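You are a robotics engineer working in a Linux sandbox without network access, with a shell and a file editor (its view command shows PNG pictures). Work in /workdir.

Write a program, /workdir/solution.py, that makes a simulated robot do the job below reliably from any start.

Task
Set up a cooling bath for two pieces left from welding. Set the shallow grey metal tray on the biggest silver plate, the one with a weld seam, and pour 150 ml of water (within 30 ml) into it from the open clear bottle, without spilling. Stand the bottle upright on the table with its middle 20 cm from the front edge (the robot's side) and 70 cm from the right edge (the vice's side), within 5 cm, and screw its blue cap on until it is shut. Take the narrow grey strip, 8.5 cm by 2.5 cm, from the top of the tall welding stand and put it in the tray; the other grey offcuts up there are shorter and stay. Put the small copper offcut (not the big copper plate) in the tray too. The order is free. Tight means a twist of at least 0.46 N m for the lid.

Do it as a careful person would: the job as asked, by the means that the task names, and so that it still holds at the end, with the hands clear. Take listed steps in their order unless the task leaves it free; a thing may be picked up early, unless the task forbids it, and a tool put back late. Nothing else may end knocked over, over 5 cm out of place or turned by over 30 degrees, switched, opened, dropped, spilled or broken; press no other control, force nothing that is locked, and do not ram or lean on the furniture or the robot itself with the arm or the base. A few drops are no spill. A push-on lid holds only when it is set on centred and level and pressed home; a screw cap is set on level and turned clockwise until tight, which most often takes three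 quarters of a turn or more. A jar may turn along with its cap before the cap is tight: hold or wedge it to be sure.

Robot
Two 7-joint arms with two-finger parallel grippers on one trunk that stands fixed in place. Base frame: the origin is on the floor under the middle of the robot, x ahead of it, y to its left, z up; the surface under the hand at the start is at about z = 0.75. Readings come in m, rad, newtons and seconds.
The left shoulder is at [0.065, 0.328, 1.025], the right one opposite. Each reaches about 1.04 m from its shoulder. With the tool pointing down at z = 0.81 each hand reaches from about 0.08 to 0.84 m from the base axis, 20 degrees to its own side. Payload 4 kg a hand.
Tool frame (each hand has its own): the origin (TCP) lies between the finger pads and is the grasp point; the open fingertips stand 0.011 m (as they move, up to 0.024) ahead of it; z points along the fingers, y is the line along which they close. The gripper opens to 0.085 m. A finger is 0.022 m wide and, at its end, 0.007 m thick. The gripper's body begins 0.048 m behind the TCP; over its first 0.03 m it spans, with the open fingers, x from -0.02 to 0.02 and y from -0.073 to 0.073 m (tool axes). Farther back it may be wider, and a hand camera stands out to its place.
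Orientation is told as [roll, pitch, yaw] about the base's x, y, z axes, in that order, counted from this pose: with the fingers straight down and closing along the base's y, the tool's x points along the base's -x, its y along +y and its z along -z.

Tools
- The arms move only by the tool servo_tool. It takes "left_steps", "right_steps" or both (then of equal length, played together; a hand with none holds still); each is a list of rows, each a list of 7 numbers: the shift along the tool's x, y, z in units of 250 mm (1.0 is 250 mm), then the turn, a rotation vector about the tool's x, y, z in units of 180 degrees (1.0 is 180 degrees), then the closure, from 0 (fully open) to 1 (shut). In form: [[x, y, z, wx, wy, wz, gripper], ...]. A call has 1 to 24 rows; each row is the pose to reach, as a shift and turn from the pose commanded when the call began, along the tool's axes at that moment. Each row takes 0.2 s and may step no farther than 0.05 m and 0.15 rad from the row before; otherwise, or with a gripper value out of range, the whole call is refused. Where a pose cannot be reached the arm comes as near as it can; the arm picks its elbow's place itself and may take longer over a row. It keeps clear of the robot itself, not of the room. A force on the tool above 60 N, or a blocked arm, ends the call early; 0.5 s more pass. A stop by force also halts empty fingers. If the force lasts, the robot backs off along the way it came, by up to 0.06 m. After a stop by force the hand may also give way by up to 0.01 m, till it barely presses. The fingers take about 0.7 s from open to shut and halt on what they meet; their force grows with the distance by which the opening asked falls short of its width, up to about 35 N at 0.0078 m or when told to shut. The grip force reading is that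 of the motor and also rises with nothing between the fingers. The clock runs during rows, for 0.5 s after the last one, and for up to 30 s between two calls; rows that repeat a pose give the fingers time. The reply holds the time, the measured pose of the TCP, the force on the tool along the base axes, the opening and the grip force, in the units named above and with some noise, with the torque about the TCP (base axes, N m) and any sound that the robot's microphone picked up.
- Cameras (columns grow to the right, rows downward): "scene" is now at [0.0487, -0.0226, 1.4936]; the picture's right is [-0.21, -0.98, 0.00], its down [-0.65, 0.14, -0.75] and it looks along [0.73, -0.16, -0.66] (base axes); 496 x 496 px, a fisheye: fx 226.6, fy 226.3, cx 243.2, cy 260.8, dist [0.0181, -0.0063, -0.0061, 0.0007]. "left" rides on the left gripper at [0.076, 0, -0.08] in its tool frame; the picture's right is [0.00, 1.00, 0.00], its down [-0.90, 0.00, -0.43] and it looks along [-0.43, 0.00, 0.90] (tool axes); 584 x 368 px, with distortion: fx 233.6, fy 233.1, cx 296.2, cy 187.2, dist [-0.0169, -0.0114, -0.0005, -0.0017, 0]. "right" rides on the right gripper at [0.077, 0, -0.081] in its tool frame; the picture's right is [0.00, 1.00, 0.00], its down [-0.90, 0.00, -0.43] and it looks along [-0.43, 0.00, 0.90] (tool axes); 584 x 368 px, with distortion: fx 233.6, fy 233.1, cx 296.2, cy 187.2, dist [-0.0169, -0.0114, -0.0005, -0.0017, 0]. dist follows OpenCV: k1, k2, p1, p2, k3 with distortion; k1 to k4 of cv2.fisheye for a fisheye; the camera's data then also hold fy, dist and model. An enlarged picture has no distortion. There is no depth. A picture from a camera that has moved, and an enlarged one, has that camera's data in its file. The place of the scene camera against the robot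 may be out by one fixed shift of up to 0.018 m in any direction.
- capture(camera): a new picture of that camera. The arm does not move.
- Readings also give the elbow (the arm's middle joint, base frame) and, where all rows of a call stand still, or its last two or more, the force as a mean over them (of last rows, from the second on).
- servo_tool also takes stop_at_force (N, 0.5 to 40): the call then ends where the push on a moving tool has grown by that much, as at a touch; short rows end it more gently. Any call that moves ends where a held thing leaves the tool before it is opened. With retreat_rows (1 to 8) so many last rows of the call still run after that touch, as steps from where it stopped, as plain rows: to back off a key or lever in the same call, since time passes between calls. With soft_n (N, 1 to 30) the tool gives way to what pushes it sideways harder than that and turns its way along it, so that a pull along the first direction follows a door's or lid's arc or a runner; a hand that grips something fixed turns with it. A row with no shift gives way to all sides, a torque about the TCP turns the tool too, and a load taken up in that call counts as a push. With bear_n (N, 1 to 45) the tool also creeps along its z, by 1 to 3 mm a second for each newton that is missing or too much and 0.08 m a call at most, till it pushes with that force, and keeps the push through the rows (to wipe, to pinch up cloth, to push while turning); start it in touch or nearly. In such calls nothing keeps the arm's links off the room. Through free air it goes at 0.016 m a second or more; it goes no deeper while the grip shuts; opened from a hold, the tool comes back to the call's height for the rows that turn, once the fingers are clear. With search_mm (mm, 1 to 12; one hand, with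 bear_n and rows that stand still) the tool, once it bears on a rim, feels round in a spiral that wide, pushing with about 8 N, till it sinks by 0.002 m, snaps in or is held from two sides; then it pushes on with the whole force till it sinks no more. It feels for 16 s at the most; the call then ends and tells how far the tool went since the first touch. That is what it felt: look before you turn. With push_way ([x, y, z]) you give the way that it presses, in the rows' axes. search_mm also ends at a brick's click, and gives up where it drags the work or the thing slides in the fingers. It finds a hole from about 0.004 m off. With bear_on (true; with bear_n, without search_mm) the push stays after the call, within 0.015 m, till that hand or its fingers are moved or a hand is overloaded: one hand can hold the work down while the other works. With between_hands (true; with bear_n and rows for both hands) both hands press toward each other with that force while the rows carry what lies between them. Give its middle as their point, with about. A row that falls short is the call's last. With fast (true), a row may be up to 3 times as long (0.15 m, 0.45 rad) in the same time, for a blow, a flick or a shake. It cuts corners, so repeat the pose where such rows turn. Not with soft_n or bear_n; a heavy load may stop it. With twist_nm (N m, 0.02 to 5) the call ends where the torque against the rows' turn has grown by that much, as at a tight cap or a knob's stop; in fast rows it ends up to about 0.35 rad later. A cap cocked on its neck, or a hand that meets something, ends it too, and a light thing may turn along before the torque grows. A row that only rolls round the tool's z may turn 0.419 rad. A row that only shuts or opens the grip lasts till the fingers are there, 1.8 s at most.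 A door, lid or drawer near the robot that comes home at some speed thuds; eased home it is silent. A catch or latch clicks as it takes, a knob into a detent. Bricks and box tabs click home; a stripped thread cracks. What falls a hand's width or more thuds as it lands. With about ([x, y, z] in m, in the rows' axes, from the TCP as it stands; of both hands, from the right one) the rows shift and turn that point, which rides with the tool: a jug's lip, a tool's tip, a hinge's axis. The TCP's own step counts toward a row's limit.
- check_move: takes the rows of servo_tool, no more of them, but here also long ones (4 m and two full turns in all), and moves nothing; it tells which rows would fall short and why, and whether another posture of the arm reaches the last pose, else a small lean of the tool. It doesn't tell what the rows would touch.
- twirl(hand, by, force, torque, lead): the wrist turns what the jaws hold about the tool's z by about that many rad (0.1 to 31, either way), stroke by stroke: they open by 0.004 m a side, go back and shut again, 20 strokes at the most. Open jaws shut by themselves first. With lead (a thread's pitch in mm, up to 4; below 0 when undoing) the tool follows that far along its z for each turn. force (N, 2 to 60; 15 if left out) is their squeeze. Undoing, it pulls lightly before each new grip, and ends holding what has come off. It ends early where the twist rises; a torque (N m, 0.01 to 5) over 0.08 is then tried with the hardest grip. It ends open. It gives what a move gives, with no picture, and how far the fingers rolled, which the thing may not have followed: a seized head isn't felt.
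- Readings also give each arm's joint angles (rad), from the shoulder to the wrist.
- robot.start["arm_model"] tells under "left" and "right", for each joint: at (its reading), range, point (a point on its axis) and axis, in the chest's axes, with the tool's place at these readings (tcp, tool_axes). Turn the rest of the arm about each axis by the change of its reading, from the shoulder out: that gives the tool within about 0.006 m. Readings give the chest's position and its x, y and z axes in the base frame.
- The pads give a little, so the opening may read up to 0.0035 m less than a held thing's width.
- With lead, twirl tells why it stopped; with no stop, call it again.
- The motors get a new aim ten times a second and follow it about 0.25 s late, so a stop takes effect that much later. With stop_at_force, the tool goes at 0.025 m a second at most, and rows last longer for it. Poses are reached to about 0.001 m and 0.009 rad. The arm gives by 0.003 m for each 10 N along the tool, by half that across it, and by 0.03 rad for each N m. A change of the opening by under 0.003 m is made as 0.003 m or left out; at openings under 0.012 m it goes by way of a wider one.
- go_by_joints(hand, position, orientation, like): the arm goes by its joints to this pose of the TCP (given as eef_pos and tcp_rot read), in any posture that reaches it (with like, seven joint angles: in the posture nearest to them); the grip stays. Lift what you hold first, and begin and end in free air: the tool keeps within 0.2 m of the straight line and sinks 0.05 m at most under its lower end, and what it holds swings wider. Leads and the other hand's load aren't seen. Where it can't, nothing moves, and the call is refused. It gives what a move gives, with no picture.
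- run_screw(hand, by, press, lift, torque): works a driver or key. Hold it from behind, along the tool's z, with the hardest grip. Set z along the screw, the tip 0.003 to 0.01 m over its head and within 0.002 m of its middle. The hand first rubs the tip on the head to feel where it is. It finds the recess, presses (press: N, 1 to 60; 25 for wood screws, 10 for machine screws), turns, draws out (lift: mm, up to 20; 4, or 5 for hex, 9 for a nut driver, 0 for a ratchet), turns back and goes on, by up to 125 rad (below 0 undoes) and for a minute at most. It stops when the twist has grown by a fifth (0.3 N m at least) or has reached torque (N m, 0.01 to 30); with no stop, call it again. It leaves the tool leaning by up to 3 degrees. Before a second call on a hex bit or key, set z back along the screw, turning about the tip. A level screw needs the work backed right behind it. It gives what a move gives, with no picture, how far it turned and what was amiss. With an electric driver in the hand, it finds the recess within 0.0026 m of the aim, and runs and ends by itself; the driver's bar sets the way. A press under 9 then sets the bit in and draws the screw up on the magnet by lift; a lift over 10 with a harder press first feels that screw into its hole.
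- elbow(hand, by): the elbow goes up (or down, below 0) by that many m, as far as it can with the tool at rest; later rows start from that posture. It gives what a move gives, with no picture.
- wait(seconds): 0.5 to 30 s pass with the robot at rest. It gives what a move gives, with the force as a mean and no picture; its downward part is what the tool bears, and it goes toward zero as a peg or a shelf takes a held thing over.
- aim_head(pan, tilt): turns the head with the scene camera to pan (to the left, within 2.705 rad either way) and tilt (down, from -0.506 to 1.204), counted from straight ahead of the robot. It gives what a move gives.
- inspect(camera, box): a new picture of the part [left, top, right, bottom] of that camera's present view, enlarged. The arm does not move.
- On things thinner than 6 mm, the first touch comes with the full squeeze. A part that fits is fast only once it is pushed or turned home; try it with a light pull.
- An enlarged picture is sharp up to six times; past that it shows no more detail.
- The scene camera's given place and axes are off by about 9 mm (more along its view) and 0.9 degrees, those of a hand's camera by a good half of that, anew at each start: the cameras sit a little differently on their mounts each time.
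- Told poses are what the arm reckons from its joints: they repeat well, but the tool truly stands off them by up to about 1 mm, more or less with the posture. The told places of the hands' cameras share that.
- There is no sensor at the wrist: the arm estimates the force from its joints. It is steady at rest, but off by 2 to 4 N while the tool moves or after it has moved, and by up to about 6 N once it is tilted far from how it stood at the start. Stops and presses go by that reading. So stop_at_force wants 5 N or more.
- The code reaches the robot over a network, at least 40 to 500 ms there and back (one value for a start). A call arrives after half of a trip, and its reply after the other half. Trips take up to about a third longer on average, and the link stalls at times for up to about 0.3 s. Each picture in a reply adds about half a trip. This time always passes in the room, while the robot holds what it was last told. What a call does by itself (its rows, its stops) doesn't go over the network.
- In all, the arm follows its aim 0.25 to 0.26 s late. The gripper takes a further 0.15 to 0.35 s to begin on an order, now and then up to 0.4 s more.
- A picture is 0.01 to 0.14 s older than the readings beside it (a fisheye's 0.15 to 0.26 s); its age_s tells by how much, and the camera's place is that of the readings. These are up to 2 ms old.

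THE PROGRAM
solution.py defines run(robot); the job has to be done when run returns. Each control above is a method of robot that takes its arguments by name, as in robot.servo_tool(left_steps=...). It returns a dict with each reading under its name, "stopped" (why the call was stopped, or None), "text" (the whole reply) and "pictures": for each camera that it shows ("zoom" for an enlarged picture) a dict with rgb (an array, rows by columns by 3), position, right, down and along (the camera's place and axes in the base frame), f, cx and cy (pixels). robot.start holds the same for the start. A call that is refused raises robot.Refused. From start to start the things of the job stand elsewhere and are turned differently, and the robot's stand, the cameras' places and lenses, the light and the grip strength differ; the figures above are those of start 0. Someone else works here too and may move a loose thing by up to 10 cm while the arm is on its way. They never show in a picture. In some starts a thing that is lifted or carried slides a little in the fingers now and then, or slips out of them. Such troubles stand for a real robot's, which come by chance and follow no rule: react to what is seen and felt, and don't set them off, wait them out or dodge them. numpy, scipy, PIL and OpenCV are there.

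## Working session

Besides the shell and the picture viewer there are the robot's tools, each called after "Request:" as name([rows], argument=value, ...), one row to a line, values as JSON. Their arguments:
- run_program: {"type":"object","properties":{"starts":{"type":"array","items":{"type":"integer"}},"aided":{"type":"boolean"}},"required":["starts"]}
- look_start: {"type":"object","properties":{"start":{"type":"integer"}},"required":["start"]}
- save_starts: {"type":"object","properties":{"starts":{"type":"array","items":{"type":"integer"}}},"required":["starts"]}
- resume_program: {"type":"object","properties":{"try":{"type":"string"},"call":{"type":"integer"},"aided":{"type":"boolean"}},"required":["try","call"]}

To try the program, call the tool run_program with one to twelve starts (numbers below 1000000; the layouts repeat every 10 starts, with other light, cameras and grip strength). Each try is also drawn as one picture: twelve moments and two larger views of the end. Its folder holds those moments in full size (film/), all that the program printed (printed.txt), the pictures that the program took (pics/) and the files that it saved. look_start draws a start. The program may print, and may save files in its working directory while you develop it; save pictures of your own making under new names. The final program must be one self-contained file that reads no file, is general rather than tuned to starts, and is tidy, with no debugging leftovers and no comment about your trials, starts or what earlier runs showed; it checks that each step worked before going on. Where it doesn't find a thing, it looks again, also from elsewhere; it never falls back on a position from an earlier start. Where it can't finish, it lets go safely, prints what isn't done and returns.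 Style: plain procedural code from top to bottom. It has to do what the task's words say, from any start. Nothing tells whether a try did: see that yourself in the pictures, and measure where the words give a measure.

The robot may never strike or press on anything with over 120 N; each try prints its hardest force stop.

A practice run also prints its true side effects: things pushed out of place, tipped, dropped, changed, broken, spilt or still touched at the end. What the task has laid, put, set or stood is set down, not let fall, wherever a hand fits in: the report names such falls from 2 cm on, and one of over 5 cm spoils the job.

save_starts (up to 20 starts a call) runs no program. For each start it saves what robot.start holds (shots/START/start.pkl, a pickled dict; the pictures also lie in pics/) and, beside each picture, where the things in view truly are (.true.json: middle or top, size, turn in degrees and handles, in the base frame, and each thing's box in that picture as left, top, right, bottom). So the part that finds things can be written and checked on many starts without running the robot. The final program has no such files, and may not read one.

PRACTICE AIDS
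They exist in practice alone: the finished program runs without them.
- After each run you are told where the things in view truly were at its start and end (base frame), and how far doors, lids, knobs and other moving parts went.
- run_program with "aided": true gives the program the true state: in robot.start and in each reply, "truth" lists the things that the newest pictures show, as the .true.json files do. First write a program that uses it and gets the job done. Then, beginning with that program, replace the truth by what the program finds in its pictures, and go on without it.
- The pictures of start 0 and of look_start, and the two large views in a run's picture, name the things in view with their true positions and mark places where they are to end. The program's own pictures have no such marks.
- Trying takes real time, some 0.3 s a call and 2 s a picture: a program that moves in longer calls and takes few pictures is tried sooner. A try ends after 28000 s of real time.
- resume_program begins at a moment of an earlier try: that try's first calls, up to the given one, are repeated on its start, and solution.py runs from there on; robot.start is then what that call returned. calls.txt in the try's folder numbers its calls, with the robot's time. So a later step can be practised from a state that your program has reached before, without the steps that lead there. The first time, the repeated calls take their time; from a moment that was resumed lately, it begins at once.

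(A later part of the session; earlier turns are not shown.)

```bash
cd /workdir; ls; ls runs; wc -l src/* dev/*; cat src/a_head.py src/b_motion.py
```

```text
dev
pics
runs
shots
solution.py
src
start0
002_start0
003_start0
004_start0
005_start0
006_start0
007_start1
   50 src/a_head.py
  298 src/b_motion.py
  110 src/c_camera.py
  575 src/e_steps.py
    1 dev/arms.py
   31 dev/base.py
   34 dev/cam.py
   17 dev/e1.py
   37 dev/kin.py
   13 dev/mont.py
   40 dev/p2.py
   24 dev/p3.py
   33 dev/p4.py
   94 dev/proto.py
   44 dev/shim.py
   28 dev/truthfind.py
 1429 total
"""Sets up a cooling bath on a welding table with a two-armed robot.

The strip and the copper offcut go into the tray, the tray goes onto the welded plate, 150 ml
of water are poured in, and the bottle is stood at its place and capped.

Lengths are in metres in the robot's base frame, angles in degrees and volumes in millilitres.
A "way" is a tool pose [x, y, z, yaw, lean]: the fingers lean from straight down towards the
heading yaw, and the hand camera rides on that side. A "spot" is a thing's [x, y, z, yaw], with
z the height of what it lies on and yaw the heading of its long side.
"""
import cv2
import numpy as np
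from scipy import ndimage
from scipy.optimize import brentq, least_squares
from scipy.spatial.transform import Rotation

UP = np.array([0.0, 0.0, 1.0])
FINGERS_DOWN = np.diag([-1.0, 1.0, -1.0])
HANDS = ('left', 'right')

# The job.
WATER_ML = 150.0
BOTTLE_FROM_CORNER = np.array([0.20, 0.70])
CAP_TORQUE = 0.7

# The furniture and the things: length, width and height.
TABLE = 0.75
STAND_TOP = 1.16
SIZE = {'tray': (0.16, 0.13, 0.03), 'plate': (0.16, 0.11, 0.006), 'strip': (0.085, 0.026, 0.002),
        'copper': (0.06, 0.026, 0.004), 'cap': (0.038, 0.038, 0.016)}
TRAY_WALL = 0.003
BOTTLE_RADIUS, BOTTLE_HEIGHT = 0.04, 0.218
RING_RADIUS, RING_HEIGHT = 0.0172, 0.198
LABEL_TOP = 0.13

# Parts of the table to keep out of: x and y ranges from its front right corner, and height.
KEEP_OUT = {'stand': ((0.345, 1.5), (1.165, 1.35), 0.44), 'jig': ((0.05, 0.30), (1.28, 1.56), 0.08),
            'tools': ((0.32, 1.5), (0.0, 0.545), 0.05), 'back': ((0.57, 1.5), (0.0, 1.2), 0.05)}

# The robot.
FULL_OPENING = 0.085
UPPER_ARM, FOREARM, WRIST_TO_TCP = 0.421, 0.314, 0.309
SHOULDER = {'left': np.array([0.06, 0.33, 1.025]), 'right': np.array([0.06, -0.33, 1.025])}
MIDDLE_YAW = {'left': -35.0, 'right': 30.0}
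PARK = {'left': np.array([0.36, 0.40, 1.14, 0.0, 0.0]), 'right': np.array([0.38, -0.50, 1.10, 0.0, 0.0])}
OVER_ALL = TABLE + BOTTLE_HEIGHT + 0.075
GRIP_HEIGHT, GRIP_LEAN = 0.095, 81.0

state = {}  # the robot, its latest readings, its cameras and what its hands hold
world = {}  # where each thing was last seen


# ---------------------------------------------------------------- moving the arms

def call(tool, **arguments):
    """Uses one of the robot's controls and keeps its readings."""
    reply = getattr(state['robot'], tool)(**arguments)
    state['now'].update(reply)
    return reply


def wrap(angle, period, middle=0.0):
    return (angle - middle + period / 2) % period - period / 2 + middle


def heading(yaw):
    return np.array([np.cos(np.radians(yaw)), np.sin(np.radians(yaw)), 0.0])


def apart(a, b):
    """The level distance between two places."""
    return float(np.hypot(a[0] - b[0], a[1] - b[1]))


def raised(way, by):
    return way + np.array([0.0, 0.0, by, 0.0, 0.0])


def tool_axes(ways):
    """The tool's axes, as columns, for one way or many."""
    yaw, lean = np.radians(ways[..., 3]), np.radians(ways[..., 4])
    x = np.stack([np.cos(yaw) * np.cos(lean), np.sin(yaw) * np.cos(lean), np.sin(lean)], -1)
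    y = np.stack([np.sin(yaw), -np.cos(yaw), 0 * yaw], -1)
    return np.stack([x, y, np.cross(x, y)], -1)


def pose(hand):
    turn = Rotation.from_euler('xyz', state['now'][hand + '_tcp_rot'])
    return np.array(state['now'][hand + '_eef_pos']), turn.as_matrix() @ FINGERS_DOWN


def present_way(hand):
    position, axes = pose(hand)
    yaw = np.degrees(np.arctan2(axes[0, 1], -axes[1, 1]))
    lean = np.degrees(np.arctan2(axes[2, 0], -axes[2, 2]))
    return np.r_[position, wrap(yaw, 360, MIDDLE_YAW[hand]), lean]


def opening(hand):
    return state['now'][hand + '_grip_width']


def tip_reach(width):
    """How far the fingertips, which close on an arc, stand ahead of the TCP."""
    return np.sqrt(0.057 ** 2 - (width / 2 - 0.005) ** 2) - 0.032


def set_grip(hand, width):
    """Opens or shuts the fingers and tells the opening that they came to."""
    state['closure'][hand] = float(np.clip(1 - width / FULL_OPENING, 0, 1))
    call('servo_tool', **{hand + '_steps': [[0, 0, 0, 0, 0, 0, state['closure'][hand]]]})
    return opening(hand)


def follow(hand, poses, **options):
    """Plays (position, axes) pairs as rows. Tells why the arm was stopped, or None."""
    position, axes = pose(hand)
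    for first in range(0, len(poses), 24):
        part = poses[first:first + 24]
        rows = [[*(axes.T @ (p - position) / 0.25).tolist(),
                 *(Rotation.from_matrix(axes.T @ a).as_rotvec() / np.pi).tolist(),
                 state['closure'][hand]] for p, a in part]
        stopped = call('servo_tool', **{hand + '_steps': rows}, **options)['stopped']
        if stopped:
            return stopped
        position, axes = part[-1]
    return None


def spaced(ways, step, turn, ease=0):
    """Ways along a polyline, at most step and turn apart, starting and ending slowly over ease rows."""
    ways = np.array(ways)
    change = np.diff(ways, axis=0)
    rows = np.maximum(np.linalg.norm(change[:, :3], axis=1) / step, np.hypot(*change[:, 3:].T) / turn)
    marks = np.r_[0, np.cumsum(rows + 1e-9)]
    count = int(np.ceil(marks[-1])) + ease
    speed = np.minimum(np.minimum(np.arange(1, count + 1), np.arange(count, 0, -1)), ease + 1)
    along = np.cumsum(speed) / speed.sum() * marks[-1]
    return np.stack([np.interp(along, marks, column) for column in ways.T], -1)


def glide(hand, *ways, step=0.04, turn=7.0, ease=0, **options):
    """Moves in straight lines through the ways. Tells why the arm was stopped, or None."""
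    samples = spaced([present_way(hand), *ways], step, turn, ease)
    return follow(hand, list(zip(samples[:, :3], tool_axes(samples))), **options)


def settle(hand, way, within=0.0005):
    """Creeps to a way that is close by until the tool stands on it."""
    for _ in range(3):
        if np.linalg.norm(pose(hand)[0] - way[:3]) <= within or glide(hand, way, step=0.01):
            break


def touch_down(hand, way, slack=0.006):
    """Feels down to the way and slightly past it. Tells how far above it the touch came, or None."""
    for force in (6, 9):
        stopped = glide(hand, raised(way, -slack), step=0.002, stop_at_force=force)
        if not stopped:
            return None
        above = pose(hand)[0][2] - way[2]
        if above < 0.002:
            break
    return above


def lift_elbow(hand):
    """Raises the elbow when it has sagged well below its highest place."""
    highest = arm_joints(hand, present_way(hand)[None])[0][0, 2]
    sag = highest - state['now'][hand + '_elbow'][2]
    if sag > 0.06:
        call('elbow', hand=hand, by=float(sag))


# ---------------------------------------------------------------- keeping clear

def hand_balls(width):
    """Balls [x, y, z, radius] in the tool frame that cover the gripper, its camera and the wrist."""
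    balls = [[0.074, 0, -0.092, 0.026], [0.045, 0, -0.10, 0.02]]
    balls += [[0, 0, z, 0.046] for z in (-0.10, -0.14, -0.18, -0.22, -0.26, -0.31)]
    for side in (-1, 1):
        balls += [[0, side * (width / 2 + 0.003), tip_reach(width) - 0.008, 0.011],
                  [0, side * (width / 2 + 0.006), -0.012, 0.014],
                  [0, side * (width / 2 + 0.014), -0.035, 0.017],
                  [0, side * (width / 4 + 0.033), -0.062, 0.022],
                  [0.05, side * 0.022, -0.17, 0.03]]
    return np.array(balls)


def arm_joints(hand, ways):
    """The elbow at its highest, the wrist, and how much reach is to spare, for each way."""
    along = tool_axes(ways)[:, :, 2]
    wrist = ways[:, :3] - WRIST_TO_TCP * along
    span = np.linalg.norm(wrist - SHOULDER[hand], axis=1, keepdims=True)
    out = (wrist - SHOULDER[hand]) / span
    upward = UP - out * out[:, 2:]
    upward /= np.linalg.norm(upward, axis=1, keepdims=True)
    cosine = np.clip((UPPER_ARM ** 2 + span ** 2 - FOREARM ** 2) / (2 * UPPER_ARM * span), -1, 1)
    elbow = SHOULDER[hand] + UPPER_ARM * (cosine * out + np.sqrt(1 - cosine ** 2) * upward)
    bend = np.arccos(np.clip(np.sum((wrist - elbow) * along, axis=1) / FOREARM, -1, 1))
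    bearing = np.degrees(np.arctan2(out[:, 1], out[:, 0]))
    spare = np.min([0.725 - span[:, 0], span[:, 0] - 0.25, 0.2 * (1.98 - bend),
                    0.001 * (165 - np.abs(ways[:, 3] - bearing))], axis=0)
    return elbow, wrist, spare


def robot_balls(hand):
    """Balls in the base frame that cover one arm as it stands, with what it holds."""
    position, axes = pose(hand)
    balls = np.vstack([hand_balls(opening(hand)), state['load'][hand]])
    balls[:, :3] = position + balls[:, :3] @ axes.T
    elbow, wrist = np.array(state['now'][hand + '_elbow']), position - WRIST_TO_TCP * axes[:, 2]
    links = np.vstack([np.linspace(SHOULDER[hand], elbow, 9), np.linspace(elbow, wrist, 7)])
    return np.vstack([balls, np.c_[links, np.full(len(links), 0.055)]])


def thing_balls(name, spot):
    """Balls in the base frame that cover the bottle or the outline of a flat thing."""
    if name == 'bottle':
        heights = [0.025, 0.05, 0.08, 0.11, 0.14, 0.17, 0.2]
        return np.c_[spot[:3] + np.outer(heights, UP), [0.042] * 5 + [0.035, 0.022]]
    length, width, height = SIZE[name]
    radius = min(max(height, width) / 2, 0.016)
    u, v = np.meshgrid(np.linspace(-1, 1, 5) * (length / 2 - 0.7 * radius),
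                       np.linspace(-1, 1, 5 if name == 'tray' else 1) * (width / 2 - 0.7 * radius) * (name == 'tray'))
    middles = spot[:3] + np.outer(u, heading(spot[3])) + np.outer(v, heading(spot[3] + 90)) + UP * height / 2
    return np.c_[middles, np.full(len(middles), radius)]


def in_tool_frame(balls, position, axes):
    return np.c_[(balls[:, :3] - position) @ axes, balls[:, 3]]


def on_table(from_front, from_right):
    """The place on the table at these distances from its front and right edges."""
    table = world['table']
    return table[:3] + from_front * heading(table[3]) + from_right * heading(table[3] + 90)


def obstacles(ignore):
    """Upright boxes (middle, yaw, half length, half width, corner radius, top) to stay out of."""
    boxes = []
    for name, (xs, ys, height) in KEEP_OUT.items():
        if name not in ignore:
            middle = on_table(np.mean(xs), np.mean(ys))[:2]
            boxes.append((middle, world['table'][3], np.ptp(xs) / 2, np.ptp(ys) / 2, 0.0, TABLE + height))
    for name in ('tray', 'cap', 'copper', 'strip', 'plate'):
        if name in world and name not in ignore and world[name][2] < TABLE + 0.05:
            spot, (length, width, height) = world[name], SIZE[name]
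            boxes.append((spot[:2], spot[3], length / 2, width / 2, 0.0, spot[2] + height))
    if 'bottle' in world and 'bottle' not in ignore:
        boxes.append((world['bottle'][:2], 0.0, 0.0, 0.0, BOTTLE_RADIUS, TABLE + 0.18))
        boxes.append((world['bottle'][:2], 0.0, 0.0, 0.0, 0.025, TABLE + BOTTLE_HEIGHT + 0.008))
    return boxes


def clearance(hand, ways, balls, ignore=()):
    """For each way, the least of: the gap to obstacles, that to the other arm, and the spare reach."""
    ways = np.atleast_2d(ways)
    elbow, wrist, spare = arm_joints(hand, ways)
    forearm = np.stack([elbow + (wrist - elbow) * share for share in (0, 0.25, 0.5, 0.75)], 1)
    points = ways[:, None, :3] + np.einsum('nij,mj->nmi', tool_axes(ways), balls[:, :3])
    points, radii = np.concatenate([points, forearm], 1), np.r_[balls[:, 3], [0.05] * 4]
    gap = spare + 0.01 * (spare > 0)
    for middle, yaw, half_length, half_width, rounding, top in obstacles(ignore):
        offset = points[..., :2] - middle
        outside = np.hypot(np.maximum(np.abs(offset @ heading(yaw)[:2]) - half_length, 0),
                           np.maximum(np.abs(offset @ heading(yaw + 90)[:2]) - half_width, 0)) - rounding
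        over = points[..., 2] - top
        distance = np.hypot(np.maximum(outside, 0), np.maximum(over, 0)) + np.minimum(np.maximum(outside, over), 0)
        low = top < TABLE + 0.06
        gap = np.minimum(gap, (distance - radii).min(1) * (3 if low else 1))
    if 'arm' not in ignore:
        other = robot_balls('left' if hand == 'right' else 'right')
        distance = np.linalg.norm(points[:, :, None] - other[:, :3], axis=-1) - other[:, 3]
        gap = np.minimum(gap, (distance.min(2) - radii).min(1) - 0.01)
    return gap


def plan_route(hand, start, goal, levels, balls, ignore=()):
    """Ways from start to goal that cross at the first of the levels where there is room, and their cost."""
    generator = np.random.default_rng(0)
    for rank, level in enumerate(levels):
        lifted, over = raised(start, max(level - start[2], 0)), raised(goal, max(level - goal[2], 0))
        best, best_cost = None, np.inf
        for trial in range(240):
            shares = np.sort(generator.uniform(0.1, 0.9, min(trial, 1 + trial % 2)))
            vias = lifted + np.outer(shares, over - lifted)
            vias[:, :2] += generator.normal(0, 0.11, (len(shares), 2))
            vias[:, 0] = np.maximum(vias[:, 0], world['table'][0] + 0.07)
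            if trial % 3 == 2:
                vias[:, 2] = max(lifted[2], over[2])
            ways = [start, lifted, *vias, over, goal]
            samples = spaced(ways, 0.02, 10.0)
            if 0.01 * len(samples) >= best_cost:
                continue
            gap = clearance(hand, samples, balls, ignore)
            cost = 0.01 * len(samples) + np.sum(np.maximum(1 - gap / 0.04, 0) ** 2) * 0.2
            if gap.min() > 0 and cost < best_cost:
                best, best_cost = ways[1:], cost
        if best is not None:
            return best, best_cost + 5 * rank
    return None, np.inf


def travel(hand, goal, ignore=()):
    """Takes an empty hand to the goal, over everything that stands on the table."""
    balls = hand_balls(opening(hand))
    for _ in range(3):
        start = present_way(hand)
        direct = spaced([start, goal], 0.02, 10.0)
        if apart(start, goal) < 0.06 and clearance(hand, direct, balls, ignore).min() > 0:
            ways = [goal]
        else:
            start = back_out(hand, balls, ignore)
            ways = plan_route(hand, start, goal, [OVER_ALL, STAND_TOP + 0.11], balls, ignore)[0]
        if ways is None:
            raise RuntimeError('the %s hand has no free way' % hand)
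        stopped = glide(hand, *ways)
        lift_elbow(hand)
        if not stopped and np.linalg.norm(pose(hand)[0] - goal[:3]) < 0.01:
            return
    raise RuntimeError('the %s hand did not get where it was sent' % hand)


def back_out(hand, balls, ignore):
    """Rises straight up while the hand stands too close to something to plan from there."""
    for _ in range(6):
        if clearance(hand, present_way(hand), balls, ignore)[0] > 0:
            break
        glide(hand, raised(present_way(hand), 0.04), step=0.02)
    return present_way(hand)


def park(hand):
    if np.abs(present_way(hand) - PARK[hand])[:3].max() > 0.02:
        travel(hand, PARK[hand])


def unfold_arms():
    """Brings both arms into the posture with the elbow up and every joint far from its limits."""
    for hand, height in (('left', STAND_TOP + 0.12), ('right', STAND_TOP)):
        way = np.array([0.33, SHOULDER[hand][1], height, 0.0, 0.0])
        position, axes = pose(hand)
        follow(hand, [(p, axes) for p in np.linspace(position, way[:3], 7)[1:]])
        call('go_by_joints', hand=hand, position=way[:3].tolist(), orientation=[0.0, 0.0, float(np.pi)],
             like=[0.0, 0.0, 0.0, 1.5, 0.0, 1.6, 0.0])
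        glide(hand, PARK[hand])
```

```bash
cd /workdir; cat src/c_camera.py src/e_steps.py
```

```text
# ---------------------------------------------------------------- pictures

def as_view(camera, picture):
    """A picture with its camera's data and with the balls that may hide things in it."""
    view = {key: picture[key] for key in ('rgb', 'f', 'cx', 'cy', 'fy', 'dist', 'model') if key in picture}
    axes = np.column_stack([picture['right'], picture['down'], picture['along']])
    view.update(camera=camera, position=np.array(picture['position']), axes=Rotation.from_matrix(axes).as_matrix(),
                robot=np.vstack([robot_balls(hand) for hand in HANDS]))
    if 'dist' in view:
        state['plain view'][camera] = (view, pose(camera) if camera in HANDS else None)
    return view


def look(camera):
    return as_view(camera, call('capture', camera=camera)['pictures'][camera])


def zoom(camera, point, radius):
    """An enlarged view of what lies within radius of the point."""
    view, then = state['plain view'][camera]
    if camera in HANDS:
        position, axes = pose(camera)
        turn = axes @ then[1].T
        view = dict(view, position=position + turn @ (view['position'] - then[0]), axes=turn @ view['axes'])
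    size = np.array(view['rgb'].shape[1::-1])
    rim = project(view, point[:3] + radius * np.vstack([np.eye(3), -np.eye(3)]))
    low, high = np.clip(rim.min(0), 0, size), np.clip(rim.max(0), 0, size)
    half = size / 2 * np.clip(((high - low) / size).max(), 1 / 6, 1)
    middle = np.clip((low + high) / 2, half, size - half)
    box = [int(round(v)) for v in (*(middle - half), *(middle + half))]
    return as_view(camera, call('inspect', camera=camera, box=box)['pictures']['zoom'])


def true_camera(view, fix=None):
    """The camera's place and axes with the correction for its mount."""
    fix = state['mount fix'][view['camera']] if fix is None else fix
    return view['position'] + view['axes'] @ fix[:3], view['axes'] @ Rotation.from_rotvec(fix[3:]).as_matrix()


def through_lens(view, x, y):
    """Where directions (x, y, 1) in the camera's axes land in the picture."""
    if view.get('model') == 'fisheye':
        k, r = view['dist'], np.hypot(x, y) + 1e-12
        t = np.arctan(r)
        scale = t * (1 + k[0] * t ** 2 + k[1] * t ** 4 + k[2] * t ** 6 + k[3] * t ** 8) / r
        x, y = x * scale, y * scale
    elif 'dist' in view:
        k, r2 = view['dist'], np.minimum(x * x + y * y, 3.0)
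        scale = 1 + k[0] * r2 + k[1] * r2 ** 2 + k[4] * r2 ** 3
        x, y = (x * scale + 2 * k[2] * x * y + k[3] * (r2 + 2 * x * x),
                y * scale + 2 * k[3] * x * y + k[2] * (r2 + 2 * y * y))
    return np.stack([view['f'] * x + view['cx'], view.get('fy', view['f']) * y + view['cy']], -1)


def project(view, points, fix=None):
    position, axes = true_camera(view, fix)
    local = (points - position) @ axes
    depth = np.maximum(local[..., 2], 0.05 * np.linalg.norm(local, axis=-1))
    return through_lens(view, local[..., 0] / depth, local[..., 1] / depth)


def onto_level(view, pixels, z):
    """The points at height z that the pixels show."""
    xy = (pixels - [view['cx'], view['cy']]) / view['f']
    for _ in range(25):
        xy = xy + (pixels - through_lens(view, xy[..., 0], xy[..., 1])) / view['f']
    position, axes = true_camera(view)
    rays = np.concatenate([xy, np.ones_like(xy[..., :1])], -1) @ axes.T
    return position + rays * (z - position[2]) / np.minimum(rays[..., 2:], -1e-6)


def sample(view, points):
    """The colours that a sheet of points has in the view, and which of them lie in the picture."""
    pixels = project(view, points).astype(np.float32)
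    image = view['rgb'].astype(np.float32)
    shrink = np.median(np.linalg.norm(np.diff(pixels[::8], axis=1), axis=-1))
    if shrink > 1.3:
        image = cv2.GaussianBlur(image, (0, 0), min(0.4 * shrink, 4.0))
    inside = np.all((pixels > 2) & (pixels < np.array(image.shape[1::-1]) - 3), axis=-1)
    return cv2.remap(image, pixels, None, cv2.INTER_CUBIC, borderMode=cv2.BORDER_REPLICATE), inside


def hidden(view, points, balls):
    """Which of the points lie behind one of the balls."""
    position = true_camera(view)[0]
    rays = points - position
    length = np.linalg.norm(rays, axis=-1, keepdims=True)
    offsets = balls[:, :3] - position
    keep = np.linalg.norm(offsets, axis=1) > balls[:, 3] + 0.015
    offsets, radii = offsets[keep], balls[keep, 3]
    along = (rays / length) @ offsets.T
    miss = np.sum(offsets ** 2, axis=1) - along ** 2
    return np.any((miss < radii ** 2) & (along > 0) & (along < length), axis=-1)


def level_sheet(middle, half, step, yaw=0.0):
    """A level grid of points round the middle; columns run along the heading yaw."""
    u, v = (np.arange(-round(h / step), round(h / step) + 1) * step for h in half)
    return middle[:3] + u[None, :, None] * heading(yaw) + v[:, None, None] * heading(yaw + 90)


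def from_above(view, sheet, balls=None):
    """The view's colours on a level sheet, and where it has a free sight of it."""
    image, inside = sample(view, sheet)
    balls = view['robot'] if balls is None else np.vstack([view['robot'], balls])
    covered = hidden(view, sheet[::4, ::4], balls).astype(np.uint8)
    covered = cv2.resize(cv2.dilate(covered, np.ones((2, 2), np.uint8)), inside.shape[::-1])
    return image, inside & (covered == 0)


# ---------------------------------------------------------------- the steps of the job

def survey():
    """Looks over the table with every camera, calibrates them and finds the things."""
    views = [as_view(camera, state['robot'].start['pictures'][camera]) for camera in HANDS]
    unfold_arms()
    call('aim_head', pan=0.0, tilt=0.95)
    views += [look('scene'), look('left'), look('right')] + overview()
    tours = {'left': [(0.36, 0.18, 1.08, -20, 20), (0.42, 0.08, 1.05, -110, 15), (0.33, 0.15, 1.05, 50, 5)],
             'right': [(0.42, -0.55, 1.06, -50, 25), (0.50, -0.20, 1.05, 10, 20), (0.38, -0.12, 1.05, 110, 15)]}
    for hand in HANDS:
        for way in tours[hand]:
            glide(hand, np.array(way, float))
            views.append(look(hand))
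        glide(hand, PARK[hand])
    calibrate(views)
    world['table'] = find_table(views)
    for name in ('bottle', 'tray', 'plate', 'cap', 'copper'):
        spot = find(name, views)
        if spot is not None:
            world[name] = spot
    for name in ('bottle', 'tray', 'plate', 'cap', 'copper'):
        if name not in world:
            search(name)


def overview():
    """Enlarged views of the table's near half from the head."""
    return [zoom('scene', np.array([0.45, y, TABLE]), 0.3) for y in (-0.3, 0.14)]


def search(name):
    """Finds a thing anew: from the head, and then with the hands from other sides."""
    views = overview()
    for hand, way in (('right', (0.45, -0.22, 1.06, 10, 20)), ('left', (0.40, 0.12, 1.06, -40, 20)),
                      ('right', (0.36, -0.15, 1.06, 110, 15)), ('left', (0.36, 0.10, 1.06, -120, 15))):
        if len(state['load'][hand]) == 0:
            travel(hand, np.array(way, float))
            views.append(look(hand))
            park(hand)
            spot = find(name, views)
            if spot is not None:
                world[name] = spot
                return
    raise RuntimeError('the %s is not to be seen' % name)


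def check_from_head(name):
    """Looks whether a thing has been moved, takes its new spot if so, and tells whether it has."""
    spot = find(name, [zoom('scene', world[name] + [0, 0, 0.1 * (name == 'bottle'), 0], 0.2)], near=world[name])
    moved = spot is not None and apart(spot, world[name]) > 0.012
    if moved:
        world[name] = spot
    return moved


def yaws_for(hand, yaw, period=180):
    """The headings within the wrist's range that equal yaw but for multiples of the period."""
    options = wrap(yaw, period, MIDDLE_YAW[hand]) + period * np.arange(-2, 3)
    return [float(option) for option in options if abs(option - MIDDLE_YAW[hand]) < 170]


def pinch_way(point, yaw, lean, width):
    """The way at which the lowest corner of the fingertips is at the point."""
    axes = tool_axes(np.array([0, 0, 0, yaw, lean], float))
    return np.r_[point - axes[:, 2] * tip_reach(width) + axes[:, 0] * 0.011 * (lean > 0), yaw, lean]


def viewpoint(way):
    """A way above a grip from which the hand camera sees past the fingers."""
    return way + np.r_[0.075 * UP - 0.02 * heading(way[3]), 0, 0]


def approach_gap(hand, way, width, ignore):
    """The clearance on the way down to a grip."""
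    column = spaced([raised(viewpoint(way), max(OVER_ALL - way[2] - 0.075, 0)), viewpoint(way), raised(way, 0.02), way], 0.02, 10)
    return clearance(hand, column, hand_balls(width), ignore).min()


def take_hold(hand, name):
    """Notes that the hand now carries the thing."""
    position, axes = pose(hand)
    state['load'][hand] = in_tool_frame(thing_balls(name, world[name]), position, axes)


def let_go(hand, width):
    set_grip(hand, width)
    state['load'][hand] = np.zeros((0, 4))


def carry(hand, goal, levels, width, ignore, step=0.02):
    """Takes the hand with its load to the goal. Tells whether the load is still in it."""
    balls = np.vstack([hand_balls(width), state['load'][hand]])
    for _ in range(3):
        ways = plan_route(hand, present_way(hand), goal, levels, balls, ignore)[0]
        if ways is None:
            break
        glide(hand, *ways, step=step, turn=5.0, ease=3)
        if opening(hand) < width - max(0.3 * width, 0.0012):
            return False
        if np.linalg.norm(pose(hand)[0] - goal[:3]) < 0.01:
            return True
    raise RuntimeError('the %s hand has no free way with its load' % hand)


def find_strip_on_stand():
    """Looks at the stand's top from several sides until the strip is found."""
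    (front, _), sides, _ = KEEP_OUT['stand']
    middle = on_table(front + 0.12, np.mean(sides)) + (STAND_TOP - TABLE) * UP
    views = []
    for shift, yaw, lean in (((-0.16, 0.0), 0, 42), ((-0.15, -0.11), 20, 38), ((-0.15, 0.06), -25, 38)):
        travel('left', np.r_[middle[:2] + shift, STAND_TOP + 0.125, yaw, lean])
        views.append(zoom('left', middle, 0.12))
        spot = find('strip', views, near=np.r_[middle, 0]) if len(views) > 1 else None
        if spot is not None:
            world['strip'] = spot
            return
    search('strip')


def piece_grips(name, attempt):
    """The ways to pinch a flat piece by its long edges, best first, as (hand, way, drop-off way)."""
    spot, width = world[name], SIZE[name][1]
    on_stand = spot[2] > TABLE + 0.1
    options = []
    for hand in HANDS:
        for yaw in yaws_for(hand, spot[3]):
            for lean in (0, 10, 20, 30, 40):
                back = (0.018, 0.026, 0.008)[attempt % 3] if on_stand else 0.0
                way = pinch_way(spot[:3] - back * heading(yaw), yaw, lean, width)
                gap = approach_gap(hand, way, width + 0.012, (name, 'plate', 'arm', *(['stand'] * on_stand)))
                drop, drop_gap = drop_way(hand, name, way)
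                if min(gap, drop_gap) > 0:
                    merit = min(gap, 0.03) + min(drop_gap, 0.02) - 0.0003 * lean - 0.00005 * abs(drop[3] - yaw)
                    options.append((merit, hand, way))
    return [option[1:] for option in sorted(options, key=lambda option: -option[0])]


def drop_way(hand, name, grip):
    """Where the hand lays a piece that it took at the way grip into the tray, and the clearance there."""
    tray, other = world['tray'], world.get('copper' if name == 'strip' else 'strip')
    best, best_merit, best_gap = None, -np.inf, -1.0
    for side in (-1, 1):
        bed = tray[:3] + side * 0.021 * heading(tray[3] + 90) + TRAY_WALL * UP
        for yaw in yaws_for(hand, tray[3]):
            turn = Rotation.from_euler('z', yaw - grip[3], degrees=True)
            way = np.r_[bed + turn.apply(grip[:3] - world[name][:3]), yaw, grip[4]]
            gap = approach_gap(hand, way, SIZE[name][1] + 0.012, ('tray', 'strip', 'copper', 'plate', 'arm'))
            merit = min(gap, 0.02) - 0.00005 * abs(yaw - grip[3]) - (other is not None and apart(bed, other) < 0.025)
            if gap > 0 and merit > best_merit:
                best, best_merit, best_gap = way, merit, gap
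    return best, best_gap


def in_tray(name):
    """Whether the piece was last seen lying on the tray's floor."""
    offset = world[name][:3] - world['tray'][:3]
    return (abs(offset @ heading(world['tray'][3])) < 0.065 and abs(offset @ heading(world['tray'][3] + 90)) < 0.055
            and abs(offset[2]) < 0.015)


def look_closely(hand, name):
    """Looks at a thing below the hand. Tells whether it lies about where it was thought to."""
    before = world[name]
    spot = find(name, [look(hand), zoom(hand, before, SIZE[name][0] / 2 + 0.025)], near=before)
    if spot is None:
        travel(hand, raised(present_way(hand), 0.12), ignore=(name,))
        spot = find(name, [look(hand)], near=before)
    if spot is None:
        park(hand)
        find_strip_on_stand() if before[2] > TABLE + 0.1 else search(name)
        return False
    world[name] = spot
    return apart(spot, before) < 0.012 and (name == 'cap' or abs(wrap(spot[3] - before[3], 180)) < 10)


def fetch_piece(name):
    """Puts the strip or the copper offcut into the tray."""
    width = SIZE[name][1]
    misses = 0
    for _ in range(10):
        if in_tray(name):
            return
        on_stand = world[name][2] > TABLE + 0.1
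        ignore = (name, 'plate', *(['stand'] * on_stand))
        check_from_head('bottle')
        check_from_head('tray')
        grips = piece_grips(name, misses)
        if not grips:
            move_bottle_aside()
            continue
        hand, way = grips[0]
        park('left' if hand == 'right' else 'right')
        set_grip(hand, width + (0.008 if on_stand else 0.012))
        travel(hand, viewpoint(way), ignore=(name, 'plate'))
        if not look_closely(hand, name):
            continue
        grips = [g for h, g in piece_grips(name, misses) if h == hand and abs(g[3] - way[3]) < 15 and g[4] == way[4]]
        if not grips:
            continue
        way = grips[0]
        glide(hand, raised(way, 0.035))
        settle(hand, raised(way, 0.035))
        glide(hand, raised(way, 0.005), step=0.005, stop_at_force=10)
        above = touch_down(hand, way)
        if above is not None and above < 0.0025:
            glide(hand, raised(present_way(hand), 0.0006))
            set_grip(hand, 0)
        if not width - 0.004 < opening(hand) < width + 0.003:
            misses += 1
            set_grip(hand, width + 0.012)
            glide(hand, raised(present_way(hand), 0.04), viewpoint(way), step=0.02)
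            continue
        grip = present_way(hand)
        take_hold(hand, name)
        if lay_in_tray(hand, name, grip, on_stand):
            look_closely(hand, name)
        else:
            let_go(hand, width + 0.012)
            park(hand)
            find_strip_on_stand() if on_stand else search(name)
    raise RuntimeError('the %s is not in the tray' % name)
< truncated lines 335-337 >
... name, grip, on_stand):
    """Carries a piece that the hand has just gripped to the tray and sets it down. Tells whether it got there."""
    width = SIZE[name][1]
    glide(hand, raised(grip, 0.05), step=0.01, ease=2)
    if opening(hand) < width / 2:
        return False
    if on_stand:
        edge = on_table(KEEP_OUT['stand'][0][0] - 0.11, KEEP_OUT['stand'][1][0] - 0.03)
        glide(hand, np.r_[edge[:2], grip[2] + 0.05, grip[3:]], step=0.02, ease=3)
    for _ in range(4):
        check_from_head('bottle')
        drop = drop_way(hand, name, grip)[0]
        if drop is None or opening(hand) < width / 2:
            break
        if not carry(hand, raised(drop, 0.05), [TABLE + 0.08, OVER_ALL], width, (name, 'plate')):
            return False
        before = world['tray']
        seen = find('tray', [look(hand), zoom('scene', before, 0.2)], near=before)
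        world['tray'] = before if seen is None else seen
        if apart(world['tray'], before) < 0.01 and abs(wrap(world['tray'][3] - before[3], 180)) < 10:
            glide(hand, raised(drop, 0.014), step=0.01)
            touch_down(hand, drop)
            let_go(hand, width + 0.010)
            turn = Rotation.from_euler('z', drop[3] - grip[3], degrees=True)
            world[name] = np.r_[drop[:3] - turn.apply(grip[:3] - world[name][:3]), drop[3]]
            glide(hand, raised(drop, 0.04), viewpoint(drop), step=0.02)
            return True
    if opening(hand) < width / 2:
        return False
    raise RuntimeError('the %s cannot be laid in the tray' % name)


def wall_way(tray, wall, yaw):
    """The way that pinches the middle of a tray's wall; wall is its heading from the tray's long side."""
    reach = SIZE['tray'][1 if wall % 180 else 0] / 2 - TRAY_WALL / 2
    return pinch_way(tray[:3] + reach * heading(tray[3] + wall) + 0.009 * UP, yaw, 0, TRAY_WALL)


def tray_moves(hand, bed):
    """Ways to take the tray by a wall and set it on the bed, best first, as (wall, grip, set-down way)."""
    tray, ignore, options = world['tray'], ('tray', 'plate', 'strip', 'copper', 'arm'), []
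    for wall in (90, 270, 0, 180):
        for yaw in yaws_for(hand, tray[3] + wall + 90):
            grip = wall_way(tray, wall, yaw)
            gap = approach_gap(hand, grip, 0.025, ignore)
            load = in_tool_frame(thing_balls('tray', tray), grip[:3], tool_axes(grip))
            for end_yaw in yaws_for(hand, bed[3] + wall + 90):
                end = wall_way(np.r_[bed[:3], tray[3] + end_yaw - yaw], wall, end_yaw)
                end_gap = min(approach_gap(hand, end, 0.02, ignore),
                              clearance(hand, end, load, ignore + ('tools', 'back'))[0])
                if min(gap, end_gap) > 0:
                    merit = (min(gap, 0.03) + min(end_gap, 0.03) - 0.0001 * abs(end_yaw - yaw)
                             - 0.015 * (wall % 180 == 0))
                    options.append((merit, wall, grip, end, load))
    ranked = []
    for merit, wall, grip, end, load in sorted(options, key=lambda option: -option[0])[:4]:
        cost = plan_route(hand, raised(grip, 0.035), raised(end, 0.03), [TABLE, OVER_ALL],
                          np.vstack([hand_balls(TRAY_WALL), load]), ignore)[1]
        if np.isfinite(cost):
            ranked.append((cost - 20 * merit, wall, grip, end))
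    return [option[1:] for option in sorted(ranked, key=lambda option: option[0])]


def plate_top():
    return world['plate'] + [0, 0, SIZE['plate'][2], 0]


def tray_on_plate():
    return apart(world['tray'], world['plate']) < 0.02


def move_tray():
    """Sets the tray, with what lies in it, on the welded plate."""
    for _ in range(10):
        if tray_on_plate():
            return
        check_from_head('bottle')
        check_from_head('plate')
        hand, bed = 'right', plate_top()
        moves = tray_moves(hand, bed)
        if not moves and apart(world['tray'], SHOULDER['right']) > 0.66:
            hand, bed = 'left', np.r_[on_table(0.17, 1.04), world['tray'][3]]
            moves = tray_moves(hand, bed)
        if not moves:
            move_bottle_aside()
            continue
        wall, grip, end = moves[0]
        park('left' if hand == 'right' else 'right')
        set_grip(hand, 0.025)
        travel(hand, viewpoint(grip), ignore=('tray',))
        before = world['tray']
        if not look_closely(hand, 'tray'):
            continue
        turned = wrap(world['tray'][3] - before[3], 180)
        world['tray'][3] = before[3] + turned
        grip = wall_way(world['tray'], wall, grip[3] + turned)
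        glide(hand, raised(grip, 0.03))
        if glide(hand, grip, step=0.005, stop_at_force=8) or not 0.001 < set_grip(hand, 0) < 0.007:
            set_grip(hand, 0.025)
            glide(hand, raised(present_way(hand), 0.04), viewpoint(grip), step=0.02)
            continue
        take_hold(hand, 'tray')
        set_tray_down(hand, wall, grip, end, bed)
        let_go(hand, 0.02)
        glide(hand, raised(present_way(hand), 0.04), viewpoint(present_way(hand)), step=0.02)
        look_closely(hand, 'tray')
        for name in ('strip', 'copper'):
            world[name][:3] = world['tray'][:3] + TRAY_WALL * UP
    raise RuntimeError('the tray is not on the plate')


def set_tray_down(hand, wall, grip, end, bed):
    """Carries the gripped tray low over the table and sets it on the bed, unless it is lost on the way."""
    ignore, width = ('tray', 'plate', 'strip', 'copper'), opening(hand)
    offset = world['tray'][3] - grip[3]
    glide(hand, raised(grip, 0.035), step=0.01, ease=2)
    held = opening(hand) > width - 0.0012
    for _ in range(3):
        check_from_head('bottle')
        held = held and carry(hand, raised(end, 0.03), [TABLE, OVER_ALL], width, ignore, step=0.015)
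        if not held:
            break
        glide(hand, raised(end, 0.012), step=0.01)
        touch_down(hand, end, slack=0.01)
        break
    here = present_way(hand)
    reach = SIZE['tray'][1 if wall % 180 else 0] / 2 - TRAY_WALL / 2
    world['tray'] = np.r_[(here[:3] - reach * heading(here[3] + offset + wall))[:2], bed[2] if held else TABLE, here[3] + offset]


def bottle_way(place, yaw):
    """The way at which the left hand, coming from the side, has a bottle that stands at the place."""
    return np.r_[place[:3] + GRIP_HEIGHT * UP - 0.002 * heading(yaw), yaw, GRIP_LEAN]


def drawn_back(way, by):
    return way - np.r_[by * heading(way[3]), 0, 0]


def side_heading(place, extra=lambda way: []):
    """The heading from which the left hand best gets at a bottle that stands at the place."""
    best, best_merit = None, -np.inf
    for yaw in range(-145, -40, 5):
        way = bottle_way(place, yaw)
        back = drawn_back(way, 0.075)
        gap = clearance('left', spaced([raised(back, 0.2), back, way], 0.02, 10), hand_balls(FULL_OPENING), ('bottle', 'arm')).min()
        merit = min(gap, 0.04) - 0.0002 * abs(yaw + 95)
        if gap > 0 and merit > best_merit:
            best, best_merit = float(yaw), merit
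    return best


def turn_sideways():
    """Turns the left hand level, high over the table, with its elbow up."""
    if present_way('left')[4] < 60:
        travel('left', np.array([0.42, -0.02, 1.10, -44.0, 0.0]))
        glide('left', np.array([0.50, -0.10, 1.08, -44.0, GRIP_LEAN]))
        lift_elbow('left')
        glide('left', np.array([0.42, -0.12, 1.08, -90.0, GRIP_LEAN]))
        lift_elbow('left')


def take_bottle():
    """Grips the standing bottle from the side with the left hand."""
    park('right')
    set_grip('left', FULL_OPENING)
    turn_sideways()
    for _ in range(8):
        check_from_head('bottle')
        yaw = side_heading(world['bottle'])
        if yaw is None:
            break
        way = bottle_way(world['bottle'], yaw)
        travel('left', raised(drawn_back(way, 0.085), 0.07))
        spot = find('bottle', [look('left'), zoom('left', world['bottle'] + [0, 0, RING_HEIGHT, 0], 0.035)], near=world['bottle'])
        if spot is None:
            travel('left', raised(present_way('left'), 0.15))
            search('bottle')
            continue
        moved, world['bottle'] = apart(spot, world['bottle']), spot
        if moved > 0.012:
            continue
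        way = bottle_way(spot, yaw)
        glide('left', drawn_back(way, 0.06), step=0.02)
        if check_from_head('bottle'):
            continue
        settle('left', drawn_back(way, 0.04))
        glide('left', way, step=0.004)
        if 0.072 < set_grip('left', 0) < 0.083:
            take_hold('left', 'bottle')
            return
        set_grip('left', FULL_OPENING)
        glide('left', drawn_back(way, 0.085), step=0.01)
    raise RuntimeError('the bottle could not be gripped')


def move_bottle(way):
    """Carries the upright bottle, low over the table, to the way."""
    if present_way('left')[2] < TABLE + GRIP_HEIGHT + 0.02:
        glide('left', raised(present_way('left'), 0.024), step=0.006, ease=2)
    if not carry('left', way, [TABLE, TABLE + GRIP_HEIGHT + 0.05], 0.077, ('bottle', 'plate'), step=0.012):
        raise RuntimeError('the bottle slipped out of the hand')


def stand_bottle(place):
    """Stands the bottle that the left hand has at the place, and keeps hold of it."""
    way = bottle_way(place, side_heading(place))
    move_bottle(raised(way, 0.024))
    touch_down('left', way, slack=0.015)
    world['bottle'] = np.r_[pose('left')[0][:2] + 0.002 * heading(way[3])[:2], TABLE, 0]


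def leave_bottle():
    let_go('left', FULL_OPENING)
    glide('left', drawn_back(present_way('left'), 0.075), step=0.008, ease=2)
    glide('left', raised(present_way('left'), 0.21))


def move_bottle_aside():
    raise RuntimeError('no room')


def tipped(way, side, tilt, nod=0.0):
    """The tool pose that tips the bottle about the TCP, to the hand's left (side 1) or right (-1)."""
    turn = Rotation.from_rotvec(np.radians(-side * tilt) * heading(way[3]))
    foot = (GRIP_HEIGHT + 0.003) * np.cos(np.radians(tilt)) + BOTTLE_RADIUS * abs(np.sin(np.radians(tilt)))
    height = max(TABLE + 0.028 + foot, TABLE + 0.11)
    return np.r_[way[:2], height], turn.as_matrix() @ tool_axes(way + [0, 0, 0, 0, nod])


def tip_bottle(way, side, start, end, rate):
    """Tips the bottle from one tilt to another by rate degrees a row."""
    tilts = spaced([[0, 0, 0, start, 0], [0, 0, 0, end, 0]], 1, rate, ease=2)[:, 3]
    stopped = follow('left', [tipped(way, side, tilt) for tilt in tilts])
    if stopped:
        raise RuntimeError('tipping the bottle was stopped: ' + stopped)


def pouring_way():
    """Where the left hand holds the bottle so that its mouth comes over the tray, and the side it tips to."""
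    best, best_merit = None, -np.inf
    for yaw in range(-130, -35, 5):
        way = bottle_way(world['tray'][:3] - 0.14 * heading(yaw + 90), yaw)
        way[2] = tipped(way, 1, 0)[0][2]
        balls = np.vstack([hand_balls(0.08), state['load']['left']])
        gap = clearance('left', way, balls, ('bottle', 'plate', 'arm'))[0]
        merit = min(gap, 0.03) - 0.0002 * abs(yaw + 80)
        if gap > 0 and merit > best_merit:
            best, best_merit = way, merit
    if best is None:
        raise RuntimeError('there is no room to pour')
    return best, 1


def pour():
    way, side = pouring_way()
    move_bottle(way)
    lift_elbow('left')
    pour_measured(way, side)


def cap_grips():
    """The ways to pinch the cap with the right hand, best first."""
    options = []
    for yaw in range(-90, 151, 15):
        way = pinch_way(world['cap'][:3] + 0.003 * UP, yaw, 0, SIZE['cap'][0])
        gap = approach_gap('right', way, 0.055, ('cap', 'plate'))
        if gap > 0:
            options.append((min(gap, 0.025) - 0.0001 * abs(yaw - 30), way))
    return [way for _, way in sorted(options, key=lambda option: -option[0])]


def screw_cap_on():
    """Fetches the cap with the right hand and screws it on while the left hand holds the bottle."""
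    width = SIZE['cap'][0]
    for _ in range(8):
        grips = cap_grips()
        if not grips:
            raise RuntimeError('the cap cannot be reached')
        way = grips[0]
        set_grip('right', 0.055)
        travel('right', viewpoint(way), ignore=('cap',))
        if not look_closely('right', 'cap'):
            continue
        way = pinch_way(world['cap'][:3] + 0.003 * UP, way[3], 0, width)
        glide('right', raised(way, 0.025))
        settle('right', raised(way, 0.025))
        if glide('right', way, step=0.005, stop_at_force=8) or not width - 0.004 < set_grip('right', 0) < width + 0.002:
            set_grip('right', 0.055)
            glide('right', raised(present_way('right'), 0.04), viewpoint(way), step=0.02)
            continue
        take_hold('right', 'cap')
        glide('right', raised(way, 0.03), step=0.01, ease=2)
        if opening('right') > width / 2 and seat_cap():
            break
        let_go('right', 0.055)
        park('right')
        search('cap')
    else:
        raise RuntimeError('the cap is not on the bottle')
    for _ in range(3):
        reply = call('twirl', hand='right', by=12, force=25, torque=CAP_TORQUE, lead=3)
        if 'torque' in (reply['stopped'] or ''):
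            break
    let_go('right', 0.06)
    glide('right', raised(present_way('right'), 0.06), step=0.02)
    world['cap'] = world['bottle'] + [0, 0, BOTTLE_HEIGHT, 0]


def seat_cap():
    """Sets the cap that the right hand holds on the bottle's neck. Tells whether it is still held."""
    width = SIZE['cap'][0]
    lip = world['bottle'][:3] + BOTTLE_HEIGHT * UP
    rings = []
    for yaw in (90.0, -10.0):
        way = np.r_[lip + 0.06 * UP - 0.035 * heading(yaw), yaw, 0]
        if not carry('right', way, [TABLE], width, ('cap',)):
            return False
        rings.append(zoom('right', lip, 0.05))
    ring = find_ring(rings, lip)
    way = np.r_[ring + 0.055 * UP, -10.0, 0]
    glide('right', way, step=0.01)
    held = cap_in_hand(zoom('right', way[:3] - 0.02 * UP, 0.03))
    way[:3] = ring + (BOTTLE_HEIGHT - RING_HEIGHT - 0.009) * UP - held
    glide('right', raised(way, 0.014), step=0.01)
    settle('right', raised(way, 0.014), 0.0003)
    above = touch_down('right', way)
    print('cap touch', above)
    call('servo_tool', right_steps=[[0, 0, 0, 0, 0, 0, 1.0]] * 4, bear_n=6)
    call('servo_tool', right_steps=[[0, 0, 0, 0, 0, 0.04 * (i + 1), 1.0] for i in range(6)], bear_n=6, twist_nm=CAP_TORQUE)
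    return True


def run(robot):
    state.update({'robot': robot, 'now': dict(robot.start), 'closure': {'left': 0.0, 'right': 0.0}, 'plain view': {},
                  'load': {hand: np.zeros((0, 4)) for hand in HANDS},
                  'mount fix': {camera: np.zeros(6) for camera in (*HANDS, 'scene')}})
    world.clear()
    survey()
    find_strip_on_stand()
    fetch_piece('strip')
    fetch_piece('copper')
    move_tray()
    take_bottle()
    pour()
    stand_bottle(on_table(*BOTTLE_FROM_CORNER))
    screw_cap_on()
    park('right')
    leave_bottle()
```

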